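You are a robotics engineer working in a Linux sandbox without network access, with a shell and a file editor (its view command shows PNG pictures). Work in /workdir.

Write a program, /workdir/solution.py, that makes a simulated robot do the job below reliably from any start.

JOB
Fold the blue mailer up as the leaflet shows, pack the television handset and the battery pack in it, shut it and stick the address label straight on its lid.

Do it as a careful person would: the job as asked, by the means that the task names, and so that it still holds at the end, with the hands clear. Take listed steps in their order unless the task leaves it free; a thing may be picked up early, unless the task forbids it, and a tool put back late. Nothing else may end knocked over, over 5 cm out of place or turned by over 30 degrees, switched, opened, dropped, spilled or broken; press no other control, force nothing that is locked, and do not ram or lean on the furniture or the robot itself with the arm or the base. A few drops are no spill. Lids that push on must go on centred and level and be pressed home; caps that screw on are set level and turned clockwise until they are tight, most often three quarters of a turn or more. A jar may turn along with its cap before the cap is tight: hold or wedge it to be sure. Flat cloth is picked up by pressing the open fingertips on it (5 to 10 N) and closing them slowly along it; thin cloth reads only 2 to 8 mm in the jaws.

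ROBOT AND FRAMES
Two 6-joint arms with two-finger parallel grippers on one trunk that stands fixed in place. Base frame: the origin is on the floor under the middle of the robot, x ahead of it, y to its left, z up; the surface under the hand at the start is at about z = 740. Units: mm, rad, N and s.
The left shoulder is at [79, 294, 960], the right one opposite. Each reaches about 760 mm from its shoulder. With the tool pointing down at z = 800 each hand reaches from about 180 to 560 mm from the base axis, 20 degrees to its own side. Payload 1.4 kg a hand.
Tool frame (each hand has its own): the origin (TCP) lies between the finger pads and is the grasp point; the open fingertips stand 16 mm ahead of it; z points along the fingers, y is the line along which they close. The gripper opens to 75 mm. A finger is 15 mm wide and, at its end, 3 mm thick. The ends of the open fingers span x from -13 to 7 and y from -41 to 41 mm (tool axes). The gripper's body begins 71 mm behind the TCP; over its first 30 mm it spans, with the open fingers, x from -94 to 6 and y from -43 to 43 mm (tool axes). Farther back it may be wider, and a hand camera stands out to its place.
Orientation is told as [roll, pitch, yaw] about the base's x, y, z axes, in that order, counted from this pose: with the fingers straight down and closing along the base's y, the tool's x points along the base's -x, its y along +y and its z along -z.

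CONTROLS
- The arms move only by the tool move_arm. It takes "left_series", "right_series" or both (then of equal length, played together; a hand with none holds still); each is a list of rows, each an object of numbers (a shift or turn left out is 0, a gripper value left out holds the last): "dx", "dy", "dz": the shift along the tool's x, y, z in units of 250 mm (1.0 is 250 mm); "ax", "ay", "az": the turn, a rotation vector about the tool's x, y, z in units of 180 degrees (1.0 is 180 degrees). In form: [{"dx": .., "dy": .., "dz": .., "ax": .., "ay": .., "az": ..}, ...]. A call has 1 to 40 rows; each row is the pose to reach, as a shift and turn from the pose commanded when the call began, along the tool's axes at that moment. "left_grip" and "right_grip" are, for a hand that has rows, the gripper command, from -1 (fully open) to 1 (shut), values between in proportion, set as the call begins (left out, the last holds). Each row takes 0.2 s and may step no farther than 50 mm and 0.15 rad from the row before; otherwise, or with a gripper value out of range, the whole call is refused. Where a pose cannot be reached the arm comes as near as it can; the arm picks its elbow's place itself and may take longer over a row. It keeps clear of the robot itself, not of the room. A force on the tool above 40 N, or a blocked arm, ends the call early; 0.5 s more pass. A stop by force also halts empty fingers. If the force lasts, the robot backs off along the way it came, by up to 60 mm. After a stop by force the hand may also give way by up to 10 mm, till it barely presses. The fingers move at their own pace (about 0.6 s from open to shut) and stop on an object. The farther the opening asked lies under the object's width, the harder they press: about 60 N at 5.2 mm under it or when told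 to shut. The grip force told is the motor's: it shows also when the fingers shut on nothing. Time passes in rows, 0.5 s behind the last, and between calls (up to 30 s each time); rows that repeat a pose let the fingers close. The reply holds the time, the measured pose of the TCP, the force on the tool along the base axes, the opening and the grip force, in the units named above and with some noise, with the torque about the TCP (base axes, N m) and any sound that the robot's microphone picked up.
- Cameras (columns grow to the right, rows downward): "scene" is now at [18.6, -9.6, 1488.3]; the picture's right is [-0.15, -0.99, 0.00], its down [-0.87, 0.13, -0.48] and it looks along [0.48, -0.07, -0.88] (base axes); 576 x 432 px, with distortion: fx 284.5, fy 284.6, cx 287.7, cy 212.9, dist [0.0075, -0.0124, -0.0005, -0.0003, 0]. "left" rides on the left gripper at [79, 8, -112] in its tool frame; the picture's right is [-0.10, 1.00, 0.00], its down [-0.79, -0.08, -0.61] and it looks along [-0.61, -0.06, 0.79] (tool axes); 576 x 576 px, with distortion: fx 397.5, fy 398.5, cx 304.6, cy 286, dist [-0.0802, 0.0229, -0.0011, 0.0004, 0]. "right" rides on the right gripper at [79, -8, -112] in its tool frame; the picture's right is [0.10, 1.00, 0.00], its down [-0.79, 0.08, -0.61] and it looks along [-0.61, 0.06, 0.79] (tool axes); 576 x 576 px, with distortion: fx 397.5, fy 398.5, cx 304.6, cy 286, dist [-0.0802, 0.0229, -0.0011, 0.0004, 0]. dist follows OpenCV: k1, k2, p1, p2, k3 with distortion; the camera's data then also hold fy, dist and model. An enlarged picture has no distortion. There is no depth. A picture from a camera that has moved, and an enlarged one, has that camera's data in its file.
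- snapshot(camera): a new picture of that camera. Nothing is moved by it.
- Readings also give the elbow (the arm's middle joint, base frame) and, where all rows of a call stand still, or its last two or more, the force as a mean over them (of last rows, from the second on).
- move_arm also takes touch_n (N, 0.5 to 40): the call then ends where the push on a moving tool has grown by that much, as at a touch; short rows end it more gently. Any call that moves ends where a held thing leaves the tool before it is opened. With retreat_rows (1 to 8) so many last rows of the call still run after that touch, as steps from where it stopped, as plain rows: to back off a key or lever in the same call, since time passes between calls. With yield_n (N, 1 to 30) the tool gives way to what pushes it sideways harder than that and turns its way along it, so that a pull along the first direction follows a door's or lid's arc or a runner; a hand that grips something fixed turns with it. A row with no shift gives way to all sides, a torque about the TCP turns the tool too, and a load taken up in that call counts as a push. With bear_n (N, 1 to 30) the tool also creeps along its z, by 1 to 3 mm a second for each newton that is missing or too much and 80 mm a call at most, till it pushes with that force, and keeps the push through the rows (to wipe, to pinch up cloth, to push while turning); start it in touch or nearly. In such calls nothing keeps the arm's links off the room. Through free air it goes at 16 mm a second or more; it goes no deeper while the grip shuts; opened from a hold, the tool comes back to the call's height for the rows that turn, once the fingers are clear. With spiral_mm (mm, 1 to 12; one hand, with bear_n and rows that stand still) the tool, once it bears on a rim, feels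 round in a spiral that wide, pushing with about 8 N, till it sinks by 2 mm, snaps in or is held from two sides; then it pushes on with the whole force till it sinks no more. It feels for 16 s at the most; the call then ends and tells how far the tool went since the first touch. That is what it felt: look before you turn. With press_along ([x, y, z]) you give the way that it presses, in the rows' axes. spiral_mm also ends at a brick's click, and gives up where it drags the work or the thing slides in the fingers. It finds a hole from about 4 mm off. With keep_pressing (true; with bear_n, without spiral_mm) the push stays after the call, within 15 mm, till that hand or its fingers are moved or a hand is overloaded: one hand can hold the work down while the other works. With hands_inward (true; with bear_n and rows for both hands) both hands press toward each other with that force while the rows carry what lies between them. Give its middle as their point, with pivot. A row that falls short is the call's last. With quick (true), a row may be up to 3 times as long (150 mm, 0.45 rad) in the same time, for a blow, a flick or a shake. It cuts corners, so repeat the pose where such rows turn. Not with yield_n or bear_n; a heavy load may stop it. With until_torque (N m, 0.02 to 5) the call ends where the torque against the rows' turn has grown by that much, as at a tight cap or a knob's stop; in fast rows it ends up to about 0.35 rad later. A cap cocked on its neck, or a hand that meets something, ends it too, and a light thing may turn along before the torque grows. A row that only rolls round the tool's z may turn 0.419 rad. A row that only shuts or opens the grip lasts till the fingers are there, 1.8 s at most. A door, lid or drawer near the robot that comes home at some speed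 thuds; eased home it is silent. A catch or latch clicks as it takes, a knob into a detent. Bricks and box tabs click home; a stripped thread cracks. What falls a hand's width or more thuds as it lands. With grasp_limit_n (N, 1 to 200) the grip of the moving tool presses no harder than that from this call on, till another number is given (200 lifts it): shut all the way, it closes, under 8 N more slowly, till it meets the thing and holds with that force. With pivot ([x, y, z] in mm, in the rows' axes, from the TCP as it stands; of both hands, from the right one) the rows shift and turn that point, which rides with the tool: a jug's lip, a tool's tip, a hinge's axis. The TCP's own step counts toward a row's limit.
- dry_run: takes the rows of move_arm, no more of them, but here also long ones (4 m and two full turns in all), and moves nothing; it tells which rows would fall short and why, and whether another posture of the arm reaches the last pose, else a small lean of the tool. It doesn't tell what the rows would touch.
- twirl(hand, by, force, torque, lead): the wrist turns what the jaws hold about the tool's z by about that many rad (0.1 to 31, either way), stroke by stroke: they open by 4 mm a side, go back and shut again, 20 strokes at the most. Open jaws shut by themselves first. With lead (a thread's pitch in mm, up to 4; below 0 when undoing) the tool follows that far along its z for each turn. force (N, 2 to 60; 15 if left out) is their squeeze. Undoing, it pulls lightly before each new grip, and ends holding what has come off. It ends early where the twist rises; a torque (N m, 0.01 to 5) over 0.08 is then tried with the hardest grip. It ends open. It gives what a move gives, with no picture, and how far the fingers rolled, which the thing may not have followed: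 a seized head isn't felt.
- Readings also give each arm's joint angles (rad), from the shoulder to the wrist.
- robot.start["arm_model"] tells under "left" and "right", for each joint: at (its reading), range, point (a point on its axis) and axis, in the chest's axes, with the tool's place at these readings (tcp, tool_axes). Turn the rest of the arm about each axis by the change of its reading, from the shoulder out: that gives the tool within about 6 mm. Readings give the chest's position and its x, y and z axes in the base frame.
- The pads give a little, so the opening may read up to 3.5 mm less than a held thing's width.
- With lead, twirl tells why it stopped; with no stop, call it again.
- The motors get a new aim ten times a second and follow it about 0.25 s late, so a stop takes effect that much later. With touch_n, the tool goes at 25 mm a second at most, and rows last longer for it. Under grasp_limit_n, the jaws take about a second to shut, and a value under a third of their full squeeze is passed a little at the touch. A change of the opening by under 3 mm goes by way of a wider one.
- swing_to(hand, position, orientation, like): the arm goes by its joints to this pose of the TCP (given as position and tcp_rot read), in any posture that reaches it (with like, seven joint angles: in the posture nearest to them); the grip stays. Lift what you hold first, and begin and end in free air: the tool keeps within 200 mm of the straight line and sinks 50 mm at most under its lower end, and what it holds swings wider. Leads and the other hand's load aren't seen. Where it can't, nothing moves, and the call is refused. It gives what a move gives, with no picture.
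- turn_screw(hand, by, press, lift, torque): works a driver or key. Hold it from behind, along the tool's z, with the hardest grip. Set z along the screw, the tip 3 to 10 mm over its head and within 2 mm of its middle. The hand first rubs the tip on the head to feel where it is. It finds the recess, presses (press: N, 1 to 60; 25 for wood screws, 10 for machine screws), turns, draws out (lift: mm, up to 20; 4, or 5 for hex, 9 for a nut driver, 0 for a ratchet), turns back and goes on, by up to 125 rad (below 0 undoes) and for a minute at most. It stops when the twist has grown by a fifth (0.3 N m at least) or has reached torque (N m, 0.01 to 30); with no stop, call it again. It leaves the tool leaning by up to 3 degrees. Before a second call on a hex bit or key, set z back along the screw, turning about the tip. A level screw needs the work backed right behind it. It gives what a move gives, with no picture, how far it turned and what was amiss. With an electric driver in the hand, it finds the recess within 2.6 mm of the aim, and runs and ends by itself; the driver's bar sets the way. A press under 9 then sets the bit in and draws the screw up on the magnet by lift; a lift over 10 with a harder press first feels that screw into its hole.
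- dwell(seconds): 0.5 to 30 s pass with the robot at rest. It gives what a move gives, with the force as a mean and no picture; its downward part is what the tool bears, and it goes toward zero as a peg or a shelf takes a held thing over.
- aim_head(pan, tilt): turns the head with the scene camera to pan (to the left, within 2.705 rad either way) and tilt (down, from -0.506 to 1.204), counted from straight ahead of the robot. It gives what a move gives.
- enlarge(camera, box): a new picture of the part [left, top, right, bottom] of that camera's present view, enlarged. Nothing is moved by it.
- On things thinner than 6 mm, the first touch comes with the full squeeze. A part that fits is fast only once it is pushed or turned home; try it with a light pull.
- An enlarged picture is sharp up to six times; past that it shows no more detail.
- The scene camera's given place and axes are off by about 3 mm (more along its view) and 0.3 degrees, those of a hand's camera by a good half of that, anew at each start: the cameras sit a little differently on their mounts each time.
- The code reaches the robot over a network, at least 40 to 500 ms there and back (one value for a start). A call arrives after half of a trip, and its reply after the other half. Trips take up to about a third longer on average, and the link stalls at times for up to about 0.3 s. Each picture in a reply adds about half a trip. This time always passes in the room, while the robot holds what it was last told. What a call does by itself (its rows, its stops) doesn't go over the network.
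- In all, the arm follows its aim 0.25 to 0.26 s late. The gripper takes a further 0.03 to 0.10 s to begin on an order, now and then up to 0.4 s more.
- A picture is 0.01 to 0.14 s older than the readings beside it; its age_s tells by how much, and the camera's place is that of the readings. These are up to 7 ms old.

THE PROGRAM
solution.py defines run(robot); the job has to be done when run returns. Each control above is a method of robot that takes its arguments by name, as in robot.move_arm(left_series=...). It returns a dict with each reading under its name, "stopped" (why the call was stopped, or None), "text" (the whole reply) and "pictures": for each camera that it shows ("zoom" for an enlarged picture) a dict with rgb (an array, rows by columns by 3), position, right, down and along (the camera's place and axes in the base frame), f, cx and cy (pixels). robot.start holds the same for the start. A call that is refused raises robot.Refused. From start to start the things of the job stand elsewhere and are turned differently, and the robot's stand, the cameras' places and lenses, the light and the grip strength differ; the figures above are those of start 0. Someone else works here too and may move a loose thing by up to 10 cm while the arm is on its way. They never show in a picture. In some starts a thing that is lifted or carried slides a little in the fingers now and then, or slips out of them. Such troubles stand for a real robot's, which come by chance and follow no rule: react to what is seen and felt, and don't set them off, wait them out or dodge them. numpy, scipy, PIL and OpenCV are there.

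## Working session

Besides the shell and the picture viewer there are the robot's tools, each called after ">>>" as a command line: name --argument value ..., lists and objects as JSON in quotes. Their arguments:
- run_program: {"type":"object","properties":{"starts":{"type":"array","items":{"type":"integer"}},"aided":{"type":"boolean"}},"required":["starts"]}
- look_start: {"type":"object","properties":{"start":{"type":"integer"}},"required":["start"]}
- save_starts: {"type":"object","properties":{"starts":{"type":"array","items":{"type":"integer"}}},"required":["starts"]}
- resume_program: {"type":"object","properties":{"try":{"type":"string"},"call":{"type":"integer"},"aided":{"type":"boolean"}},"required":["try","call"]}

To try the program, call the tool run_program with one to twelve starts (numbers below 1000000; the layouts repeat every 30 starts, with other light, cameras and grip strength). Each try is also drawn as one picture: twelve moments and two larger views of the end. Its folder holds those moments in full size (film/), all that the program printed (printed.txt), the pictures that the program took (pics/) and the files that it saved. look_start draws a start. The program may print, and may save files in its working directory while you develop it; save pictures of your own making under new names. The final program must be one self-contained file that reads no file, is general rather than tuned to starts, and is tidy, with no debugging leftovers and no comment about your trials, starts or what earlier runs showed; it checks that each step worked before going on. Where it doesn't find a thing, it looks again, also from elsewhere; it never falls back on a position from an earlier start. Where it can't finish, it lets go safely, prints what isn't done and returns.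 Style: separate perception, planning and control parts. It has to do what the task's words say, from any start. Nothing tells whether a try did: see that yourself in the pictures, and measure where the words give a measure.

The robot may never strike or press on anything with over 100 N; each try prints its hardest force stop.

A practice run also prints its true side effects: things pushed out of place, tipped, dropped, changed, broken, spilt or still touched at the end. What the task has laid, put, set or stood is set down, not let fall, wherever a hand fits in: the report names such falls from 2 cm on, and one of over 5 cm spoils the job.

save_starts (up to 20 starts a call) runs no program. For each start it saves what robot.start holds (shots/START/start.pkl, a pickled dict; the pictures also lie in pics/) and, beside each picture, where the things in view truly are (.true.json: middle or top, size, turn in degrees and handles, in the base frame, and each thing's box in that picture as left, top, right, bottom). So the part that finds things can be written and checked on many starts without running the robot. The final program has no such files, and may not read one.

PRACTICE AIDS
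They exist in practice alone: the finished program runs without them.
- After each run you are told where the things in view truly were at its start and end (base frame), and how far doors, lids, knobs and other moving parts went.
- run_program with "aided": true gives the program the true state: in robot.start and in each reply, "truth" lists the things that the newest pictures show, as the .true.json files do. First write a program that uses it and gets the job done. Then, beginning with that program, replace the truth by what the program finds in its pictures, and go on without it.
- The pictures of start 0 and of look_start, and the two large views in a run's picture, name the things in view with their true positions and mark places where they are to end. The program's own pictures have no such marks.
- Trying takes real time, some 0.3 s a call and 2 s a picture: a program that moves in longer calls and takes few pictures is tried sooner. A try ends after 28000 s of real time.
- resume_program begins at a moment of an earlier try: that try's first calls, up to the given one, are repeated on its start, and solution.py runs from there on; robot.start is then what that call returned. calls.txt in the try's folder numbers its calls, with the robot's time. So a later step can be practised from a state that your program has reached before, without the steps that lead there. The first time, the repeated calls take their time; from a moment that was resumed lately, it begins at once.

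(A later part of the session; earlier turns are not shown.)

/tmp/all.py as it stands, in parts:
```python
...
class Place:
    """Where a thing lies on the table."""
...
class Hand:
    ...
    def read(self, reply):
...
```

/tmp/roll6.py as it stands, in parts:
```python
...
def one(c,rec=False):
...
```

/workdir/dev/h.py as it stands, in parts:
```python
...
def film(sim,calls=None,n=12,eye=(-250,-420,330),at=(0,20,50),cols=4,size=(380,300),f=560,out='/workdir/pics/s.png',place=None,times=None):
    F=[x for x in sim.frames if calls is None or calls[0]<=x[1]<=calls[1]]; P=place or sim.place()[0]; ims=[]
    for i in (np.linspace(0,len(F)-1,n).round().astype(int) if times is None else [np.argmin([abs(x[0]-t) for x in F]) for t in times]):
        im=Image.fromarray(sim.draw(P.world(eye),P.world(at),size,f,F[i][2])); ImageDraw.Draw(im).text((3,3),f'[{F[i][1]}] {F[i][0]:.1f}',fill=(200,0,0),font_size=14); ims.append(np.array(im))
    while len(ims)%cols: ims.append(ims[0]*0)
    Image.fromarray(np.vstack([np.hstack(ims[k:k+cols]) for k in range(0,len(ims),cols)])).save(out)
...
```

```bash
cd /workdir; cat src/d_control.py src/e_job.py
```

```text
# ======================================================================================
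# Control: the two hands
# ======================================================================================

STIFFNESS = vec(80, 80, 80, 10, 10, 10) * 1000      # of the joints, N mm / rad
FRICTION = vec(350, 1050, 950, 70, 70, 70)          # of the joints, N mm
MOST_BEND = vec(142, 0.43)                          # mm, rad: beyond it an arm counts as blocked
MOST_ROWS = 40

TRUNK = vec(153, 851)                               # front and top of the trunk's plate
HULL = np.array([(87, 0, -122, 32), (0, 0, 0, 26), (0, 0, -40, 45), (-44, 0, -110, 50),
                 (-44, 0, -166, 50)] + [(x, y, -80, 29) for x in (-81, -5) for y in (-50, 50)])

Row = namedtuple("Row", "tcp axes goal drift way")


def apart(a, b):
    """Distance and angle (rad) between two poses."""
    return np.linalg.norm(a.tcp - b.tcp), np.linalg.norm(rotvec(a.axes.T @ b.axes))


def blend(a, b, share):
    """A row part of the way from one row to the next."""
    twist = rotvec(a.axes.T @ b.axes)
    return b._replace(tcp=a.tcp + (b.tcp - a.tcp) * share, axes=a.axes @ rotation(twist * share))


def trunk_gap(tcp, axes):
    """The room between the trunk and balls that enclose the hand."""
    out = (tcp + HULL[:, :3] @ axes.T)[:, ::2] - TRUNK
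    return (np.linalg.norm(out.clip(0), axis=1) + out.max(1).clip(None, 0) - HULL[:, 3]).min()


class Hand:
    """One arm: what it reads, how far off that reading is, and what it was last told."""

    def __init__(self, side, start):
        self.side, self.name = side, HAND_NAME[side]
        self.arm = Arm(start["arm_model"][self.name], vec(*start["chest position"]))
        self.offset = np.zeros(6)
        self.sag = np.zeros(6)
        self.lead = np.zeros(6)
        self.astray = False
        self.read(start)
        self.resync()

    def read(self, reply):
        self.read_tcp = vec(*reply[self.name + "_position"])
        self.read_axes = (Rotation.from_euler("xyz", reply[self.name + "_tcp_rot"]).as_matrix()
                          @ TOOL_DOWN)
        joints = vec(*reply[self.name + "_joint angles"])[Arm.MOVING]
        self.joints = self.arm.solve(self.read_tcp, self.read_axes, joints)[0]
        self.force = vec(*reply[self.name + "_wrist_force"])
        self.gap = reply[self.name + "_finger_gap"]

    def pose(self):
        return self.arm.pose(self.joints + self.offset)

    def point(self, at=TIP):
        tcp, axes = self.pose()
        return tcp + axes @ at

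    @property
    def way(self):
        return self.told.way

    def push(self):
        """The force that the fingers exert, judged by how far the joints are deflected."""
        command = self.arm.solve(self.told.tcp, self.told.axes, self.joints)[0]
        torque = STIFFNESS * (command - self.joints - self.sag) - FRICTION * self.told.drift
        levers = self.arm.jacobian(self.joints + self.offset, self.way.at)[:3].T
        return np.linalg.lstsq(levers / FRICTION[:, None], torque / FRICTION, rcond=None)[0]

    def slack(self, way):
        """How many degrees the joints are from their limits at a way; below zero out of reach."""
        joints, start = self.arm.home, Way(*self.arm.pose(self.arm.home), at=np.zeros(3))
        for share in (0.3, 0.6, 1):
            stage = start.toward(way, share)
            joints, error = self.arm.solve(stage.tcp, stage.axes, joints)
        joints = joints - self.offset
        room = np.degrees(np.minimum(joints - self.arm.low, self.arm.high - joints).min())
        return min(room - error, trunk_gap(way.tcp, way.axes))

    def resync(self):
        """After a stop the arm's aim is where it stands."""
        way = Way(self.point(), self.pose()[1])
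        self.told = Row(self.read_tcp, self.read_axes, self.joints, np.zeros(6), way)

    def fall_short(self, rows, short):
        """A call ended between two rows: the arm's aim is known only roughly."""
        share = np.clip(1 - short / max(apart(*rows)[0], 0.1), 0, 1)
        self.told, self.astray = blend(*rows, share), True

    def recalibrate(self, offset):
        self.offset = offset
        tcp, axes = self.arm.pose(self.told.goal + offset)
        self.told = self.told._replace(way=Way(tcp + axes @ TIP, axes))

    def learn_sag(self):
        self.sag = np.clip(self.sag + 0.6 * (self.told.goal - self.joints), -0.03, 0.03)

    def learn_lead(self):
        """Aim beyond the present way by what the joints lag, for as long as the push lasts."""
        self.lead = np.clip(self.lead + self.told.goal - self.joints, -0.2, 0.2)

    def plan(self, ways):
        """Commands that make the soft joints follow the ways and push as they say."""
        goal, drift, rows = self.told.goal, self.told.drift, []
        low, high = self.arm.low + 0.02, self.arm.high - 0.02
        for way in ways:
            true, error = self.arm.solve(way.tcp, way.axes, goal + self.offset)
            if error > 6:
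                raise Setback(f"the {self.name} hand does not reach {way.point.round()}")
            drift = np.clip(drift + (true - self.offset - goal) / 0.004, -1, 1)
            goal = true - self.offset
            jacobian = self.arm.jacobian(true, way.at)
            bend = jacobian[:3].T @ way.force / STIFFNESS
            strain = np.linalg.norm((jacobian @ bend).reshape(2, 3), axis=1) / MOST_BEND
            self.lead = self.lead * way.force.any()
            command = goal + self.sag + self.lead + bend / max(*strain, 1) + FRICTION * drift / STIFFNESS
            rows.append(Row(*self.arm.pose(np.clip(command, low, high)), goal, drift, way))
        return rows

    def series(self, rows):
        tcp, axes = self.told.tcp, self.told.axes
        steps = [np.r_[axes.T @ (row.tcp - tcp) / 250, rotvec(axes.T @ row.axes) / np.pi]
                 for row in rows]
        return [dict(zip(("dx", "dy", "dz", "ax", "ay", "az"), step.tolist())) for step in steps]


class Body:
    """Moves both hands along ways given in the base frame."""

    def __init__(self, robot):
        self.robot = robot
        self.hands = {side: Hand(side, robot.start) for side in SIDES}
        self.clicks = 0

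    def call(self, name, **arguments):
        reply = getattr(self.robot, name)(**arguments)
        if "left_position" in reply:
            for hand in self.hands.values():
                hand.read(reply)
        self.clicks += "".join(re.findall(r"heard:.*", reply["text"])).count("click")
        trace(self, name, reply)  # DEV
        return reply

    def wait(self, seconds):
        self.call("dwell", seconds=seconds)

    def go(self, ways, gaps=None, step=30.0, free=False, **options):
        """Play the ways of one or both hands together; `free` says that they end in free air."""
        gaps = gaps or {}
        ways = {**{side: [self.hands[side].way] for side in gaps}, **ways}
        rows = self._rows(self._interpolated(ways, step))
        check_rows(self, rows)  # DEV
        grips = {HAND_NAME[side] + "_grip": 1 - 2 * gap / OPEN for side, gap in gaps.items()}
        most = MOST_ROWS
        most = DEV.pop("chunk", most)  # DEV
        for first in range(0, len(next(iter(rows.values()))), most):
            part = {side: rows[side][first:first + most] for side in rows}
            series = {HAND_NAME[s] + "_series": self.hands[s].series(part[s]) for s in part}
            before = {side: self.hands[side].told for side in part}
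            for side in part:
                self.hands[side].told = part[side][-1]
            reply = self.call("move_arm", **series, **grips, **options)
            if reply["stopped"]:
                for hand in self.hands.values():
                    hand.resync()
                raise (Slip if "left the tool" in reply["stopped"] else Setback)(reply["stopped"])
            short = re.search(r"out of reach.*?\(row (\d+):.*?short by ([\d.]+) mm", reply["text"])
            if short:
                index = int(short[1]) - 1
                for side in part:
                    self.hands[side].fall_short(([before[side]] + part[side])[index:index + 2],
                                                float(short[2]))
                if first + index < len(rows[side]) - 3:
                    raise Setback("a hand could not follow its way")
        if free:
            for side in rows:
                self.settle(self.hands[side])

    def insist(self, ways, gaps=None, **options):
        """Go on to the ends of the ways even if card that lay between the fingers gives way."""
        for _ in range(4):
            try:
                return self.go(ways, gaps, **options)
            except Slip:
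                ways = {side: track[-1:] for side, track in ways.items()}

    def settle(self, hand):
        """In free air: restore the arm's aim if a row fell short, else learn how it sags."""
        if hand.astray:
            angles = Rotation.from_matrix(hand.told.axes @ TOOL_DOWN).as_euler("xyz")
            try:
                self.call("swing_to", hand=hand.name, position=hand.told.tcp.tolist(),
                          orientation=angles.tolist(), like=np.insert(hand.joints, 2, 0).tolist())
            except self.robot.Refused as refusal:
                raise Setback(f"the {hand.name} hand does not reach its place") from refusal
            hand.astray = False
        else:
            hand.learn_sag()

    def _interpolated(self, ways, step):
        legs = max(map(len, ways.values()))
        tracks = {side: [self.hands[side].way] + track + track[-1:] * (legs - len(track))
                  for side, track in ways.items()}
        fine = {side: [] for side in ways}
        for leg in range(legs):
            pairs = {side: track[leg:leg + 2] for side, track in tracks.items()}
            count = 1
            for a, b in pairs.values():
                shift, angle = apart(a, b)
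                count = max(count, b.rows if b is not a else 1, shift / step, angle / 0.12,
                            np.linalg.norm(a.force - b.force) / 5)
            count = int(np.ceil(count))
            for side, (a, b) in pairs.items():
                fine[side] += [a.toward(b, (i + 1) / count) for i in range(count)]
        return fine

    def _rows(self, ways):
        plans = {side: self.hands[side].plan(track) for side, track in ways.items()}
        rows = {side: [self.hands[side].told] for side in plans}
        for targets in zip(*plans.values()):
            strides = [apart(rows[side][-1], row) for side, row in zip(plans, targets)]
            count = int(np.ceil(max(max(shift / 48, angle / 0.145, 1) for shift, angle in strides)))
            for side, row in zip(plans, targets):
                last = rows[side][-1]
                rows[side] += [blend(last, row, (i + 1) / count) for i in range(count)]
        return {side: track[1:] + track[-1:] for side, track in rows.items()}


class Eyes:
    """Takes pictures, with the cameras' poses corrected."""

    def __init__(self, body):
        self.body = body
        pictures = body.robot.start["pictures"]
        self.calibration = Calibration(body.hands, pictures)
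        self.overview = Picture(pictures["scene"])

    def scene(self, points=None):
        """The head's view, enlarged to the given points."""
        if points is None:
            data = self.body.call("snapshot", camera="scene")["pictures"]["scene"]
            self.overview = Picture(data)
        else:
            pixels, size = self.overview.project(points), self.overview.size
            low = np.clip(pixels.min(0) - 10, 0, size - 40)
            high = np.clip(pixels.max(0) + 10, low + 40, size)
            box = np.r_[low, high].round().astype(int).tolist()
            data = self.body.call("enlarge", camera="scene", box=box)["pictures"]["zoom"]
        return self.calibration.picture(Calibration.SCENE, data)

    def hand(self, side):
        name = HAND_NAME[side]
        return self.calibration.picture(side, self.body.call("snapshot", camera=name)["pictures"][name])


# ======================================================================================
# The job
# ======================================================================================

MOST_ATTEMPTS = 5
Step = namedtuple("Step", "name act expected", defaults=[{}])


class Job:
    def __init__(self, robot):
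        self.body = Body(robot)
        self.hands = self.body.hands
        self.go = self.body.go
        self.eyes = Eyes(self.body)
        self.mailer = None
        self.holder = None          # the hand that grips the tray's wall
        self.carried = None         # the thing in the left hand, and its grasp
        self.things = {}            # where the loose things were last seen
        self.packed = set()
        self.locked = set()         # the side walls whose tabs have clicked

    # ---- moves that all steps share ----

    @staticmethod
    def parking(side):
        return Way(vec(250, -330 * side, 985), TOOL_DOWN)

    def park(self, sides=SIDES, gaps=None):
        self.go({side: [self.parking(side)] for side in sides}, gaps, step=45, free=True)

    def withdraw(self):
        """Take the free hands to where their cameras see the whole mailer; tell which they are."""
        sides = [side for side in SIDES if side != self.holder]
        self.go({side: [watching(self.mailer.place, side)] for side in sides}, step=45, free=True)
        return sides

    def overhead(self, side, way, height=110.0):
        """A way above another one, drawn in toward the shoulder to stay within reach."""
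        rise = max(TABLE + height - way.point[2], 0)
        inward = unit((self.parking(side).point - way.point) * (1, 1, 0))
        return way.moved(UP * rise + inward * max(rise - 60, 0) * 0.6)

    def reach(self, ways, gaps=None):
        """Bring hands from above to ways that lie in free air."""
        tracks = {side: [self.overhead(side, way), self.overhead(side, way, 75), way]
                  for side, way in ways.items()}
        self.go(tracks, gaps, step=45, free=True)

    def bear(self, ways, force=None):
        """Set the fingers down softly from just above their ways and press."""
        self.go({side: [way.moved(UP * 3, rows=2), way.moved(force=-UP * 2, rows=4),
                        way.moved(force=-UP * 4, rows=2), way.moved(force=-UP * force) if force else way]
                 for side, way in ways.items()})

    def lift_off(self, sides, height=50.0):
        """Take the load off the fingers where they stand, and raise them."""
        tracks = {}
        for side in sides:
            way = self.hands[side].way
            way = replace(way, point=self.hands[side].point(way.at))
            tracks[side] = [way.moved(force=UP * way.force[2] / 2), way.moved(UP * 4, rows=2),
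                            way.moved(UP * height)]
        self.go(tracks)

    def crease(self, side):
        """Push harder if a fold has not gone all the way; hold it, easing off as the crease gives."""
        hand = self.hands[side]
        way = hand.way
        for _ in range(2):
            if (way.point - hand.point(way.at)) @ unit(way.force) > 4:
                hand.learn_lead()
                self.go({side: [way.moved(force=way.force, rows=4)]})
        self.go({side: [way.moved(force=0.9 * way.force, rows=30)]})
        self.body.wait(6)

    def pry(self, side, name, edge, axes, holder, top):
        """Raise a flat panel by friction on its edge, and keep the finger behind it."""
        inward = self.mailer.place.axes @ np.cross(PANELS[name].axis, UP)
        ways = [replace(prying(self.mailer, name, edge, slope, axes), rows=2)
                for slope in (0, 0, *between(0, top, 6))]
        outside = ways[0].moved(-9 * inward - UP)
        holder = holder.moved(force=-20 * UP)
        self.reach({side: outside.moved(UP * 14), -side: holder.moved(UP * 14)},
                   dict.fromkeys(SIDES, 0))
        self.bear({-side: holder})
        for _ in range(4):
            self.bear({side: outside}, 4)
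            self.go({side: [ways[0].moved(force=ways[0].force - 4 * UP, rows=9)],
                     -side: [resisting(holder, ways[0])]})
            DEV["chunk"] = DEV.get("pry chunk", 40)  # DEV
            self.go({side: ways, -side: [resisting(holder, way) for way in ways]})
            if self.hands[side].push() @ inward > 1.0:
                return
            self.go({side: [ways[-1].moved(-20 * inward), outside.moved(20 * UP)], -side: [holder]})
        raise Setback("an edge of the card keeps slipping off the finger")

    # ---- finding the blank and calibrating the hands ----

    def find_blank(self):
        """Find the flat blank with the hands out of the way."""
        self.park(gaps=dict.fromkeys(SIDES, 0))
        coarse = match_blank(self.eyes.scene())
        if coarse is None:
            raise Setback("the flat blank is not in view")
        picture = self.eyes.scene(coarse.world(RIM_POINTS))
        place = fit_blank(picture, coarse)
        if place is None:
            raise Setback("the blank's outline does not fit")
        self.mailer = Mailer(place, dict.fromkeys(PANELS, 0.0))
        DEV["place"] = place  # DEV

    def calibrate(self, stations):
        pictures, place = [], self.mailer.place
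        for ways in stations:
            self.go({side: [way] for side, way in ways.items()}, step=45, free=True)
            pictures += [(side, self.eyes.hand(side)) for side in ways]
        self.park()
        pictures.append((Calibration.SCENE, self.eyes.scene(place.world(RIM_POINTS))))
        after = fit_blank(pictures[-1][1], place)
        if after is None or after.distance(place) > 3 or abs(after.yaw - place.yaw) > 1:
            raise Setback("the blank was moved during the calibration")
        calibration = self.eyes.calibration
        counts = calibration.learn(after, pictures)
        self.mailer.place = Place(*calibration.places[-1])
        if min(counts[side] for side in SIDES) < 2:
            raise Setback("a hand's camera did not see enough of the blank")

    # ---- finding the loose things ----

    def locate(self, thing):
        """Look for a thing with the head, then with the hand on its side out of the way and as the eye."""
        side = RIGHT if thing is LABEL else LEFT
        region = np.array([(x, -y * side, TABLE) for x in (200, 680) for y in (60, 600)])
        self.park([side])
        place = find_thing(self.eyes.scene(region), thing)
        for x, y in ((330, 150), (300, 400), (430, 260), (230, 280)):
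            if place is None:
                station = viewing(vec(x, -y * side, TABLE + 190), vec(x + 130, -(y + 40) * side, TABLE))
                self.go({side: [station]}, {side: OPEN}, step=45, free=True)
                place = find_thing(self.eyes.scene(region), thing) or find_thing(self.eyes.hand(side), thing)
        if place is None:
            raise Setback(f"the {thing.name} is not in view")
        self.things[thing] = place
        return place

    def locate_closely(self, thing, near):
        """Look at a thing with the hand that hovers over it; None if that does not show it."""
        return find_thing(self.eyes.hand(RIGHT if thing is LABEL else LEFT), thing, near)
```

```bash
cd /workdir; cat src/i_run.py dev/r14.py dev/aided.py dev/dev.py
```

```text
    # ---- choosing the next step from what is seen ----

    def lies_at(self, goal, within=14.0, turned=5.0):
        place = self.mailer.place
        return place.distance(goal) < within and abs(wrap(place.yaw - goal.yaw)) < turned

    def next_fold(self):
        """The next step toward the open tray; None once that stands."""
        angles = self.mailer.angles
        if angles["back"] < 35:
            if not self.lies_at(FLAT_PLACE):
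                return Step("slide the blank", lambda: self.shift_to(FLAT_PLACE))
            if angles["wing", RIGHT] < 19:
                return Step("raise a wing", self.open_wing, {("wing", RIGHT): 30})
            return Step("raise the lid", self.raise_lid, {"back": 47, "lid": 0, ("wing", RIGHT): 28})
        if not self.locked and max(angles["outer", side] for side in SIDES) < 15 and not self.lies_at(WORK_PLACE):
            return Step("slide the blank", lambda: self.shift_to(WORK_PLACE))
        if len(self.locked) == 1 and not self.lies_at(WORK_PLACE, 22, 7):
            return Step("slide the tray", lambda: self.bring_tray(WORK_PLACE))
        if not self.locked and angles["back"] < 77:
            return Step("fold the back wall", self.fold_back_wall,
                        {"back": 84, "lid": -34, ("wing", RIGHT): 23, ("back ear", LEFT): -19, ("back ear", RIGHT): -19})
        if not self.locked and angles["front"] < 77:
            return Step("fold the front wall", self.fold_front_wall,
                        {"front": 83, ("front ear", LEFT): -19, ("front ear", RIGHT): -19})
        for side in (LEFT, RIGHT):
            walls = [wall for wall in ("front", "back") if angles[wall + " ear", side] < 72]
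            if walls and side not in self.locked and angles["outer", side] < 30:
                return Step(f"fold the {HAND_NAME[side]} ears", lambda: self.fold_ears(side, walls),
                            {(wall + " ear", side): 89 for wall in walls})
        for side in SIDES:
            if side not in self.locked:
                return Step(f"roll the {HAND_NAME[side]} wall", lambda: self.roll_side_wall(side),
                            {("outer", side): 90, ("top", side): 82, ("inner", side): 98})
        return None

    def next_packing(self):
        for thing in (HANDSET, BATTERY):
            if thing not in self.packed:
                if self.holder or not self.lies_at(WORK_PLACE, 22, 7):
                    return Step("slide the tray", lambda: self.bring_tray(WORK_PLACE))
                return Step(f"pack the {thing.name}", lambda: self.fetch(thing))
        return None

    def fetch(self, thing):
        place = self.locate(thing)
        if self.choose_grasp(place, PACKING[thing][0], (PACKING[thing][1],)) is None:
            self.stow(thing, place)
            place = self.locate(thing)
        self.pack(thing, place)
        self.packed.add(thing)

    def next_shutting(self):
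        """The next step toward the shut lid; None once it is shut."""
        angles = self.mailer.angles
        slope = angles["back"] + angles["lid"]
        if slope > 174:
            return None
        if slope < 100:
            jobs = [(angles["flap"] < 52, RIGHT, LID_PLACES,
                     Step("fold the tuck flap", self.fold_flap, {"flap": 63}))]
            for side in SIDES:
                wing, name = ("wing", side), HAND_NAME[side]
                jobs += [(angles[wing] < 45, side, WING_PLACES,
                          Step(f"turn the {name} wing", partial(self.fold_wing, side), {wing: 58})),
                         (angles[wing] < 84, side, LID_PLACES,
                          Step(f"crease the {name} wing", partial(self.flatten_wing, side), {wing: 92}))]
            for wanted, side, places, step in jobs:
                if wanted and (self.holder != -side or not self.lies_at(places[side], 20, 7)):
                    return Step("slide the tray to " + step.name, lambda: self.bring_tray(places[side], -side))
                if wanted:
                    return step
        if self.holder or not self.lies_at(SHUT_PLACE, 20, 6):
            return Step("slide the tray", lambda: self.bring_tray(SHUT_PLACE))
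        if slope < 122:
            return Step("crease the lid", self.crease_lid, {"back": 90, "lid": 48})
        return Step("tuck the lid in", self.tuck_flap, {"back": 91, "lid": 90, "flap": 88})

    def work_through(self, choose):
        """Do the steps that are chosen, looking after each, until none is left."""
        attempts = Counter()
        while step := choose():
            attempts[step.name] += 1
            if attempts[step.name] > MOST_ATTEMPTS:
                raise Setback(f"could not {step.name}")
            log(f"--- {step.name} (call {DEV['n']})")  # DEV
            try:
                step.act()
            except Setback as setback:
                print(f"Trying to {step.name}: {setback}.")
                log("!!! setback", setback)  # DEV
                self.recover()
            self.look(step.expected)
            DEV.get("after", lambda *_: 0)(self, step)  # DEV

    def recover(self):
        """Put down what is carried, let go of the card and draw both hands back."""
        self.holder = None
        if self.carried and self.hands[LEFT].gap > 30:
            with suppress(Setback):
                self.lay_aside(self.hands[LEFT].point() + 10 * UP)
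        self.carried = None
        for side, hand in self.hands.items():
            with suppress(Setback):
                hand.resync()
                self.body.insist({side: [hand.way.moved(rows=3)]}, {side: min(hand.gap + 14, OPEN)},
                                 grasp_limit_n=200)
                if hand.point()[2] < TABLE + 120:
                    back = hand.way.moved(-45 * hand.way.axes @ UP)
                    self.body.insist({side: [back, self.overhead(side, back, 130)]}, step=20)

    def persist(self, act):
        """Try something until it works."""
        for attempts_left in reversed(range(MOST_ATTEMPTS)):
            try:
                return act()
            except Setback as setback:
                log("!!! setback", setback)  # DEV
                self.recover()
                if not attempts_left:
                    raise
                print(f"Trying again: {setback}.")

    def survey(self, stations):
        self.find_blank()
        self.calibrate(stations(self.mailer.place))

    def clear_table(self):
        for thing in (HANDSET, BATTERY):
            self.locate(thing)
        for thing in (HANDSET, BATTERY):
            if in_the_way(thing, self.things[thing]):
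                self.stow(thing, self.things[thing])

    def prepare(self):
        """Calibrate the hands, clear the table and bring the blank to where it is folded."""
        self.body.call("aim_head", pan=0.0, tilt=1.07)
        self.persist(partial(self.survey, first_stations))
        self.persist(self.clear_table)
        self.persist(partial(self.square_up, FLAT_PLACE))
        self.persist(partial(self.survey, working_stations))
QUIET=('scene','hand','park','checkpoint','bear','withdraw','calibrate','reach','lift_off','locate','take','grip_tray','release_tray','let_go','lay_aside','twist_ear','fold_wing','fold_flap','grip_wing','release_wing','wait','crease')
def after(j,step):
    if 'pack' in step.name: things(j)
    if 'slide' not in step.name: checkpoint(j,str(DEV['n']+1))
def label(j):
    l=j.locate(LABEL); grasp,place=j.choose_label_grasp(l); log('label',grasp,place)
    if not j.lies_at(place,25,6): j.turn_box(place); j.look()
    j.go({RIGHT:[on_label(l,grasp)[0].moved(UP*50)]},{RIGHT:OPEN},step=45,free=True); l=j.locate_closely(LABEL,l)
    j.take_label(l,grasp); j.eyes.hand(RIGHT); j.lay_label(grasp); j.look(); things(j); j.rub_label(LABEL_SPOT); j.look(); things(j)
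def rest(j):
    for c in(j.next_fold,j.next_packing,j.next_shutting): j.work_through(c)
    label(j); j.park()
@guarded
def run(robot):
    DEV['quiet']=QUIET; DEV['after']=after
    j=DEV['job']=Job(robot); log(time.ctime()); j.prepare(); set_bias(j); things(j); log(truth_text()); checkpoint(j,'flat'); log(time.ctime())
    rest(j)
from copy import deepcopy
def biased(j,name='blue mailer'):
    t=true_place(name); b=getattr(j,'bias',(0,0,0)); return Place(t.x+b[0],t.y+b[1],t.yaw+b[2])
def save_look(j,pictures,kind,**more):
    DEV['looks']=DEV.get('looks',0)+1
    P=[dict(png=cv2.imencode('.png',p.raw['rgb'])[1],data={k:v for k,v in p.raw.items() if k!='rgb'},position=p.position,axes=p.axes) for p in pictures]
    pickle.dump(dict(pictures=P,truth=deepcopy(DEV['truth']),n=DEV['n'],bias=getattr(j,'bias',None),hands={s:(h.pose(),h.gap) for s,h in j.hands.items()},**more),open(f"{kind}_{DEV['n']:04d}.pkl",'wb'))
_init=Picture.__init__
def _pinit(self,data): _init(self,data); self.raw=data
Picture.__init__=_pinit
def aided_look(self, expected={}):
    if type(self.body.robot).__name__ == 'Sim':
        self.body.call('snapshot', camera='scene'); self.mailer = Mailer(true_place(), true_angles()); DEV['place'] = self.mailer.place; return
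    sides=self.withdraw(); m=self.mailer; n0=DEV['n']
    pts=np.vstack([folded(A,k,q) for A in(m.angles,{**m.angles,**expected}) for k in PANELS for q in PANELS[k].outline])
    pts=np.vstack([pts+d for d in((30,30,0),(-30,-30,0))])
    pictures=[self.eyes.scene(m.place.world(pts))]+[self.eyes.hand(s) for s in sides]
    save_look(self,pictures,'look',prior=(vars(m.place),dict(m.angles)),expected=expected,holder=self.holder,n0=n0)
    self.mailer=Mailer(biased(self),true_angles()); DEV['place']=self.mailer.place; DEV['age']=DEV['n']-n0; log('##',truth_text()); DEV['age']=0
Job.look = aided_look
_find=find_thing
def find_thing(picture,thing,near=None):
    got=_find(picture,thing,near); j=DEV['job']; t=biased(j,thing.name) if thing.name in DEV['truth'] else None
    if t and thing is LABEL: t.yaw-=90
    save_look(j,[picture],'thing',thing=thing.name,near=near and vars(near))
    log('   found',thing.name,'near' if near else '',got and t and vec(got.x-t.x,got.y-t.y,wrap(got.yaw-t.yaw,180)))
    if got is None and near and t: return replace(t,yaw=180+wrap(t.yaw,180))
    return got
def set_bias(j):
    t=true_place(); p=j.mailer.place; j.bias=(p.x-t.x,p.y-t.y,wrap(p.yaw-t.yaw)); log('bias',vec(*j.bias))
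def things(j):
    for n in('television handset','battery pack','address label'):
        t=DEV['truth'].get(n)
        if t: log('   ',n,j.mailer.place.local(vec(*t['centre'])).round(),round(wrap(t['yaw']-j.mailer.place.yaw)),t.get('tilt'),'age',DEV['n']-t['n'])


# ---- development helpers (never part of the final file) ----
import os, pickle, time
np.set_printoptions(precision=1, suppress=True, linewidth=200)
TRUTHNAME = {'front': 'front wall', 'back': 'back wall', 'lid': 'lid', 'flap': 'tuck flap'}
SHORT = {'front': 'F', 'back': 'B', 'lid': 'L', 'flap': 'T'}
for s_, w_ in ((1, 'right'), (-1, 'left')):
    for k_, t_, a_ in (('front ear', 'front ear', 'fe'), ('back ear', 'back ear', 'be'), ('wing', 'lid wing', 'w'), ('outer', 'outer wall', 'o'), ('top', 'wall top', 't'), ('inner', 'inner wall', 'i')):
        TRUTHNAME[k_, s_] = w_ + ' ' + t_; SHORT[k_, s_] = w_[0].upper() + a_
DEV = {'n': 0, 'truth': {}, 'file': None, 'place': None, 'tag': '', 'echo': False}
def log(*a):
    line = ' '.join(str(x) for x in a)
    if DEV['echo']: print(line); return
    if DEV['file'] is None: DEV['file'] = open('log.txt', 'w')
    DEV['file'].write(line + '\n'); DEV['file'].flush()
def take_truth(reply):
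    for t in reply.get('truth') or []: DEV['truth'][t['name']] = dict(t, n=DEV['n'])
def true_angles():
    return {k: DEV['truth'].get('blue mailer ' + n, {'now': 0.0})['now'] for k, n in TRUTHNAME.items()}
def true_place(name='blue mailer'):
    t = DEV['truth'][name]; return Place(t['centre'][0], t['centre'][1], t['yaw'])
def angle_text(A): return ' '.join(f'{SHORT[k]}={a:.0f}' + '?' * (DEV['truth'].get('blue mailer ' + TRUTHNAME[k], {}).get('n', 0) < DEV['n'] - DEV.get('age', 0)) for k, a in A.items() if abs(a) > 1.5)
def truth_text():
    if 'blue mailer' not in DEV['truth']: return ''
    p = true_place(); return f"box({p.x:.0f},{p.y:.0f},{p.yaw:.0f},t{DEV['truth']['blue mailer'].get('tilt')}) " + angle_text(true_angles())
def trace(body, name, reply):
    import sys
    DEV['n'] += 1; take_truth(reply)
    f = sys._getframe(2); names = []
    while f and len(names) < 2:
        if f.f_code.co_name not in ('go', 'call', 'wait', '<lambda>', '<listcomp>', '<dictcomp>', 'move'): names.append(f.f_code.co_name)
        f = f.f_back
    o = f"[{DEV['n']}] {'<'.join(names)}"
    if 'left_position' in reply:
        P = DEV['place'] or Place(0, 0, 0); o += f" t={reply['t']:.0f}"
        for h in body.hands.values():
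            if np.linalg.norm(h.read_tcp - getattr(h, 'logged', 0)) > 1.5 or abs(h.gap - getattr(h, 'lgap', 0)) > 1.5:
                o += f" |{h.name[0]}{P.local(h.point()).round().astype(int)} P{(h.push() @ P.axes).round(1)} g{h.gap:.0f}"+(f" plan{P.local(h.way.point+h.way.axes@(TIP-h.way.at)).round().astype(int)}{(h.way.force@P.axes).round().astype(int)}" if DEV.get('plan') else ''); h.logged = h.read_tcp; h.lgap = h.gap
        for line in reply['text'].split('\n'):
            if line and not line.startswith(('t:', 'left_', 'right_', 'chest', 'head', 'left joints', 'right joints', 'stops so far')): o += '\n      > ' + line[:200]
    quiet = DEV.get('quiet') and any(q in names[0] for q in DEV['quiet']) and '>' not in o
    if reply.get('truth') and not quiet:
        now = truth_text().split(); o += ' ' + ' '.join(x for x in now if x not in DEV.get('last', ()) and x[-1] != '?'); DEV['last'] = [x.rstrip('?') for x in now]
    if type(body.robot).__name__ == 'Sim': o += '   ' + body.robot.contacts()
    if not quiet: log(o.rstrip())
def guarded(f):
    def run(robot):
        import traceback
        t0 = time.time(); take_truth(robot.start)
        try: f(robot)
        except Exception as e: log(traceback.format_exc()); print('EXC', repr(e)[:150])
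        log('real time', round(time.time() - t0))
    return run
def enc(x, memo):
    t = type(x)
    if t.__name__ in ('Thing',): return ('@thing', x.name)
    if isinstance(x, tuple) and hasattr(x, '_fields'): return ('@nt', t.__name__, [enc(v, memo) for v in x])
    if t is set: return ('@set', [enc(v, memo) for v in x])
    if t in (list, tuple): return t(enc(v, memo) for v in x)
    if t is dict: return ('@dict', [(enc(k, memo), enc(v, memo)) for k, v in x.items()])
    if globals().get(t.__name__) is t and hasattr(x, '__dict__'):
        if id(x) in memo: return ('@ref', id(x))
        memo[id(x)] = 1
        return ('@obj', t.__name__, id(x), {k: enc(v, memo) for k, v in vars(x).items() if k not in ('robot', 'go') and not (t.__name__ == 'Picture' and k in ('rgb', 'blue', 'green', 'light', 'raw'))})
    return x
def dec(x, memo):
    if type(x) is tuple and x and isinstance(x[0], str):
        if x[0] == '@thing': return [t for t in (HANDSET, BATTERY, LABEL, FEEDER) if t.name == x[1]][0]
        if x[0] == '@nt': return globals()[x[1]](*[dec(v, memo) for v in x[2]])
        if x[0] == '@dict': return {dec(k, memo): dec(v, memo) for k, v in x[1]}
        if x[0] == '@set': return {dec(v, memo) for v in x[1]}
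        if x[0] == '@ref': return memo[x[1]]
        if x[0] == '@obj':
            o = memo[x[2]] = object.__new__(globals()[x[1]]); o.__dict__.update({k: dec(v, memo) for k, v in x[3].items()}); return o
    if type(x) in (list, tuple): return type(x)(dec(v, memo) for v in x)
    return x
def checkpoint(job, name):
    if type(job.body.robot).__name__ == 'Sim': return
    job.body.wait(0.5)
    pickle.dump((enc(job, {}), DEV['n'], DEV['truth']), open(f'ck_{name}.pkl', 'wb')); log(f"=== checkpoint {name} at call {DEV['n']}"); print('ck', name, DEV['n'])
def restore(robot, run, name):
    import glob
    x, DEV['n'], DEV['truth'] = pickle.load(open(glob.glob(f'/workdir/runs/{run}*/ck_{name}.pkl')[0], 'rb'))
    job = dec(x, {}); [setattr(h,'lead',np.zeros(6)) for h in job.hands.values()]; job.body.robot = robot; job.body.clicks = 0; DEV['job'] = job; job.go = job.body.go; DEV['place'] = job.mailer.place; take_truth(robot.start)
    for h in job.hands.values():
        before = h.read_tcp; h.read(robot.start); log('restored', h.name, h.read_tcp - before)
    return job
BALLS=np.array([[93, 1, -121, 8], [89, 0, -35, 6], [-20, -16, -60, 17], [24, -106, -93, -6], [-44, -3, -216, 43], [-152, -44, -94, -6], [-114, 85, -103, -10], [-148, -5, -29, -31], [-118, -8, -197, 25], [-118, 0, -165, 32], [-80, -30, -28, 2], [18, 6, -155, 19], [-56, -27, -180, 14], [-173, -79, -72, -14], [-96, 16, -75, 8], [-32, 5, -176, 31], [-54, -4, -30, 10], [-88, -47, -76, 4]],float); BLINK=[5, 5, 5, 5, 5, 5, 5, 5, 4, 4, 5, 2, 4, 2, 5, 5, 5, 5]
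def link_frames(arm,q):
    total,shift,out=np.eye(3),np.zeros(3),[]
    for point,axis,angle in zip(arm.points,arm.axes,q-arm.home):
        step=rotation(axis*angle); shift=shift+total@(point-step@point); total=total@step
        M=np.eye(4); M[:3,:3]=total; M[:3,3]=shift; out.append(M)
    return np.array(out)
def balls(arm,q,cache={}):
    key=arm.points[0,1]>0
    if key not in cache:
        T=np.eye(4); T[:3,3],T[:3,:3]=arm.pose(np.zeros(6)); cache[key]=np.linalg.inv(link_frames(arm,np.zeros(6)))@T
    M=(link_frames(arm,q)@cache[key])[BLINK]; return np.einsum('kij,kj->ki',M[:,:3,:3],BALLS[:,:3])+M[:,:3,3]
def arms_gap(a,b):
    D=np.linalg.norm(a[:,None]-b[None],axis=2)-BALLS[:,3][:,None]-BALLS[:,3][None]; i,j=np.unravel_index(D.argmin(),D.shape)
    return D.min(),f'{BLINK[i]}{BALLS[i,:3].astype(int).tolist()}>{BLINK[j]}{BALLS[j,:3].astype(int).tolist()}'.replace(' ','')
def check_rows(body,rows):
    worst={}; q={s:h.arm.solve(h.told.tcp,h.told.axes,h.told.goal)[0] for s,h in body.hands.items()}
    for i in range(0,len(next(iter(rows.values())))):
        for s in rows:
            r=rows[s][i]; h=body.hands[s]; q[s]=h.arm.solve(r.tcp,r.axes,q[s])[0]
            for k,x in((h.name+' trunk',trunk_gap(r.tcp,r.axes)+8),(h.name+' joint',np.degrees(np.minimum(q[s]-h.arm.low,h.arm.high-q[s]).min())*4)):
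                if x<worst.get(k,(8,))[0]: worst[k]=(round(x),i)
        x,w=arms_gap(*(balls(body.hands[s].arm,q[s]) for s in(LEFT,RIGHT)))
        if x<worst.get('arms',(8,))[0]: worst['arms']=(round(x),i,w)
    if worst: log('   NEAR',worst)
```

```bash
cd /workdir; time python3 /tmp/roll6.py; cat dev/h.py; sed -n 1,200p src/a_geometry.py | sed -n '/^Panel\|^PANELS\|def _panels\|def panel/,/^class Arm/p' | head -70
```

```text
(1, 0.85, 0, 0): 82/28/10 90/61/14 91/59/12 87/85/11 free 61/63/10 91/55/8 90/73/14 89/87/19 89/91/30 89/94/47 89/97/64 tilt 0 box 412 73 -89 {} 
(1, 1.3, 0, 0): 85/9/29 93/20/52 93/20/53 92/57/37 free 65/36/39 92/31/34 92/43/47 92/51/57 91/57/66 90/57/87 89/54/107 tilt 0 box 416 70 -89 {} 
(-1, 1.3, 3, 3): 78/10/32 91/17/45 91/18/63 91/83/32 free 53/44/35 80/43/34 78/54/45 78/63/53 83/68/60 86/76/68 87/81/81 tilt 0 box 418 63 -92 {} 
(1, 1.3, -3, -3, 398): 91/8/27 100/24/42 100/23/39 96/49/38 free 74/33/33 95/6/15 107/9/6 108/19/7 109/23/4 123/13/-10 129/22/-41 tilt 0 box 406 70 -88 {} 
(-1, 1.3, 3, -3, 422): 82/10/29 94/18/42 93/26/51 94/85/23 free 58/48/28 78/52/32 78/64/41 82/72/48 85/78/54 87/84/65 88/87/79 tilt 0 box 435 61 -93 {} 
(1, 1.4, -3, 3, 422): 85/9/29 92/16/56 93/15/62 93/50/45 free 65/29/45 92/25/38 92/35/52 92/42/64 92/46/73 91/47/93 90/43/117 tilt 0 box 425 71 -90 {} 
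(-1, 1, 3, 4, 398): 79/26/10 91/42/16 91/59/17 91/92/5 free 60/58/8 83/61/9 84/76/13 85/89/17 87/96/23 87/97/42 88/99/62 tilt 0 box 405 64 -92 {} 
(-1, 1, -3, -4): 85/27/10 93/60/16 92/70/15 93/89/6 free 64/63/9 91/30/-0 94/56/-23 91/79/-32 43/116/-9 21/130/-2 -0/140/-4 tilt 0 box 426 57 -93 {} 
import glob
open('/tmp/all.py','w').write(''.join(open(f).read() for f in sorted(glob.glob('/workdir/src/*.py'))))
for f_ in ['/tmp/all.py','/workdir/dev/dev.py','/workdir/dev/sim.py','/workdir/dev/aided.py']: exec(compile(open(f_).read(),f_,'exec'))
from PIL import Image,ImageDraw
DEV['echo']=True
ITEMS=[('television handset',(136,42,18),Place(380,380,30),.11,(30,30,30)),('battery pack',(60,45,16),Place(520,360,10),.08,(230,200,30))]
def film(sim,calls=None,n=12,eye=(-250,-420,330),at=(0,20,50),cols=4,size=(380,300),f=560,out='/workdir/pics/s.png',place=None,times=None):
    F=[x for x in sim.frames if calls is None or calls[0]<=x[1]<=calls[1]]; P=place or sim.place()[0]; ims=[]
    for i in (np.linspace(0,len(F)-1,n).round().astype(int) if times is None else [np.argmin([abs(x[0]-t) for x in F]) for t in times]):
        im=Image.fromarray(sim.draw(P.world(eye),P.world(at),size,f,F[i][2])); ImageDraw.Draw(im).text((3,3),f'[{F[i][1]}] {F[i][0]:.1f}',fill=(200,0,0),font_size=14); ims.append(np.array(im))
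    while len(ims)%cols: ims.append(ims[0]*0)
    Image.fromarray(np.vstack([np.hstack(ims[k:k+cols]) for k in range(0,len(ims),cols)])).save(out)
class Eyes:
    def __init__(s,body): pass
def keep(sim,j,name):
    pickle.dump((sim.save(),{s:(tuple(h.told[:4]),vars(h.told.way),h.sag) for s,h in j.hands.items()}),open(f'/tmp/state_{name}.pkl','wb'))
def back(sim,j,name):
    st,H=pickle.load(open(f'/tmp/state_{name}.pkl','rb')); sim.load(st); r=sim.reply()
    for s,h in j.hands.items(): h.read(r); h.told=Row(*H[s][0],Way(**H[s][1])); h.sag=H[s][2]
    j.look()
exec(open('/workdir/dev/clear.py').read())
DEV['quiet']=('park','aided_look','reach','bear')
class Kin(Sim):
    """no physics: the arms stand where they are told, less the push"""
    def run(s,T,path):
        for h in s.arms:
            if path and h in path: s.qc[h]=path[h][-1]
            s.d.qpos[s.jq[h]]=s.qc[h] if not hasattr(s,'job') else s.goal.get(h,s.qc[h])
        mujoco.mj_kinematics(s.m,s.d)
def kin(place,angles,items=()):
    sim=Kin(place,items); j=Job(sim); sim.job=j; sim.goal={}; rows0=j.body._rows
    def rows(ways):
        r=rows0(ways)
        for s in r: sim.goal[HAND_NAME[s]]=r[s][-1].goal
        return r
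    j.body._rows=rows; j.park(gaps={1:0,-1:0}); sim.set_angles(angles); j.look(); return sim,j
Kin.__name__='Sim'
def scan(tag,angles,f,places):
    """plan a step without physics at several places; print the worst margins"""
    global log
    old=log; out=[]
    for P in places:
        near={}
        def log(*a):
            if str(a[0]).strip()=='NEAR':
                for k,v in a[1].items():
                    if v[0]<near.get(k,(99,))[0]: near[k]=v
        try: sim,j=kin(Place(*P),angles); f(j); r=''
        except Setback as e: r=str(e)[4:]
        out.append(f"{P}: {r} "+' '.join(f'{k}={v[0]}'+(' '+v[2] if len(v)>2 else '') for k,v in near.items()))
    log=old; print(tag,' | '.join(out))
Panel = namedtuple("Panel", "parent hinge axis outline")


def _panels():
    """The blank's panels, parents first, with their outlines as it lies flat."""
    panels = {}

    def add(name, parent, hinge, axis, outline):
        flat = np.array([(u, v, CARD / 2) for u, v in outline], float)
        if np.cross(flat, np.roll(flat, -1, 0))[:, 2].sum() < 0:
            flat = flat[::-1]
        panels[name] = Panel(parent, vec(*hinge, CARD / 2), axis, flat)

    def across(half):
        return half + [(-u, v) for u, v in half[::-1]]

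    def along(side, half):
        return [(side * u, v) for u, v in half + [(u, -v) for u, v in half[::-1]]]

    add("base", None, (0, 0), U, across([(98.3, -54), (98.3, 54)]))
    add("front", "base", (0, -54), -U, across([(95, -54), (95, -114.5), (10.3, -114.5)]))
    add("back", "base", (0, 54), U, across([(95, 54), (95, 115.2)]))
    add("lid", "back", (0, 115.2), U, across([(87, 115.2), (87, 220)]))
    corner = [(62 + 20 * cos(a), 253.3 + 20 * sin(a)) for a in (0, 30, 60, 90)]
    add("flap", "lid", (0, 220), U, across([(82, 220)] + corner))
    ear = [(95, 56.8), (141.5, 56.8), (144.2, 59.5), (144.2, 97), (119.5, 110.5), (95, 112.3)]
    wing = [(87, 117.3), (97, 119.5), (107, 124.5), (117, 133), (126, 143.5), (133, 153.5),
            (138.5, 163), (138.5, 194), (87, 211.5)]
    for s in SIDES:
        add(("front ear", s), "front", (95 * s, 0), -s * V, [(s * u, -v) for u, v in ear])
        add(("back ear", s), "back", (95 * s, 0), -s * V, [(s * u, v) for u, v in ear])
        add(("wing", s), "lid", (87 * s, 0), -s * V, [(s * u, v) for u, v in wing])
        add(("outer", s), "base", (98.3 * s, 0), -s * V, along(s, [(98.3, 55), (159.3, 55)]))
        add(("top", s), ("outer", s), (159.3 * s, 0), -s * V, along(s, [(159.3, 52), (166, 51.6)]))
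        add(("inner", s), ("top", s), (166 * s, 0), -s * V, along(s, [(166, 51.6), (224.5, 48.3)]))
    return panels


PANELS = _panels()


def panel_frames(angles):
    """For each panel the rotation and shift that take its flat points to the folded ones."""
    frames = {"base": (np.eye(3), np.zeros(3))}
    for name, panel in PANELS.items():
        if panel.parent is not None:
            axes, shift = frames[panel.parent]
            fold = turn(panel.axis, angles.get(name, 0.0))
            frames[name] = axes @ fold, shift + axes @ (panel.hinge - fold @ panel.hinge)
    return frames


def folded(angles, name, point):
    """Where a point (u, v, w) of the flat blank, on the given panel, is after folding."""
    axes, shift = panel_frames(angles)[name]
    return axes @ np.asarray(point, float) + shift


class Arm:
real	0m12.578s
user	0m23.391s
sys	0m0.110s
```

```bash
cd /workdir; cat > /tmp/f1.py <<'E'
exec(open('/tmp/roll6.py').read().rsplit('\nif __name__',1)[0])
o,sim=one((1,1.3,-3,-3,398),True); print(o)
calls=sorted({f[1] for f in sim.frames}); print(calls)
film(sim,(calls[2],calls[5]),n=16,eye=(110,-420,60),at=(110,0,60),size=(340,260),f=620,place=Place(398,70,-90))
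E
python3 /tmp/f1.py
```

```text
(1, 1.3, -3, -3, 398): 91/8/27 100/24/42 100/23/39 96/49/38 free 74/33/33 95/6/15 107/9/6 108/19/7 109/23/4 123/13/-10 129/22/-41 tilt 0 box 406 70 -88 {} 
[6, 7, 8, 9, 10, 11, 12, 13, 14, 15]
```

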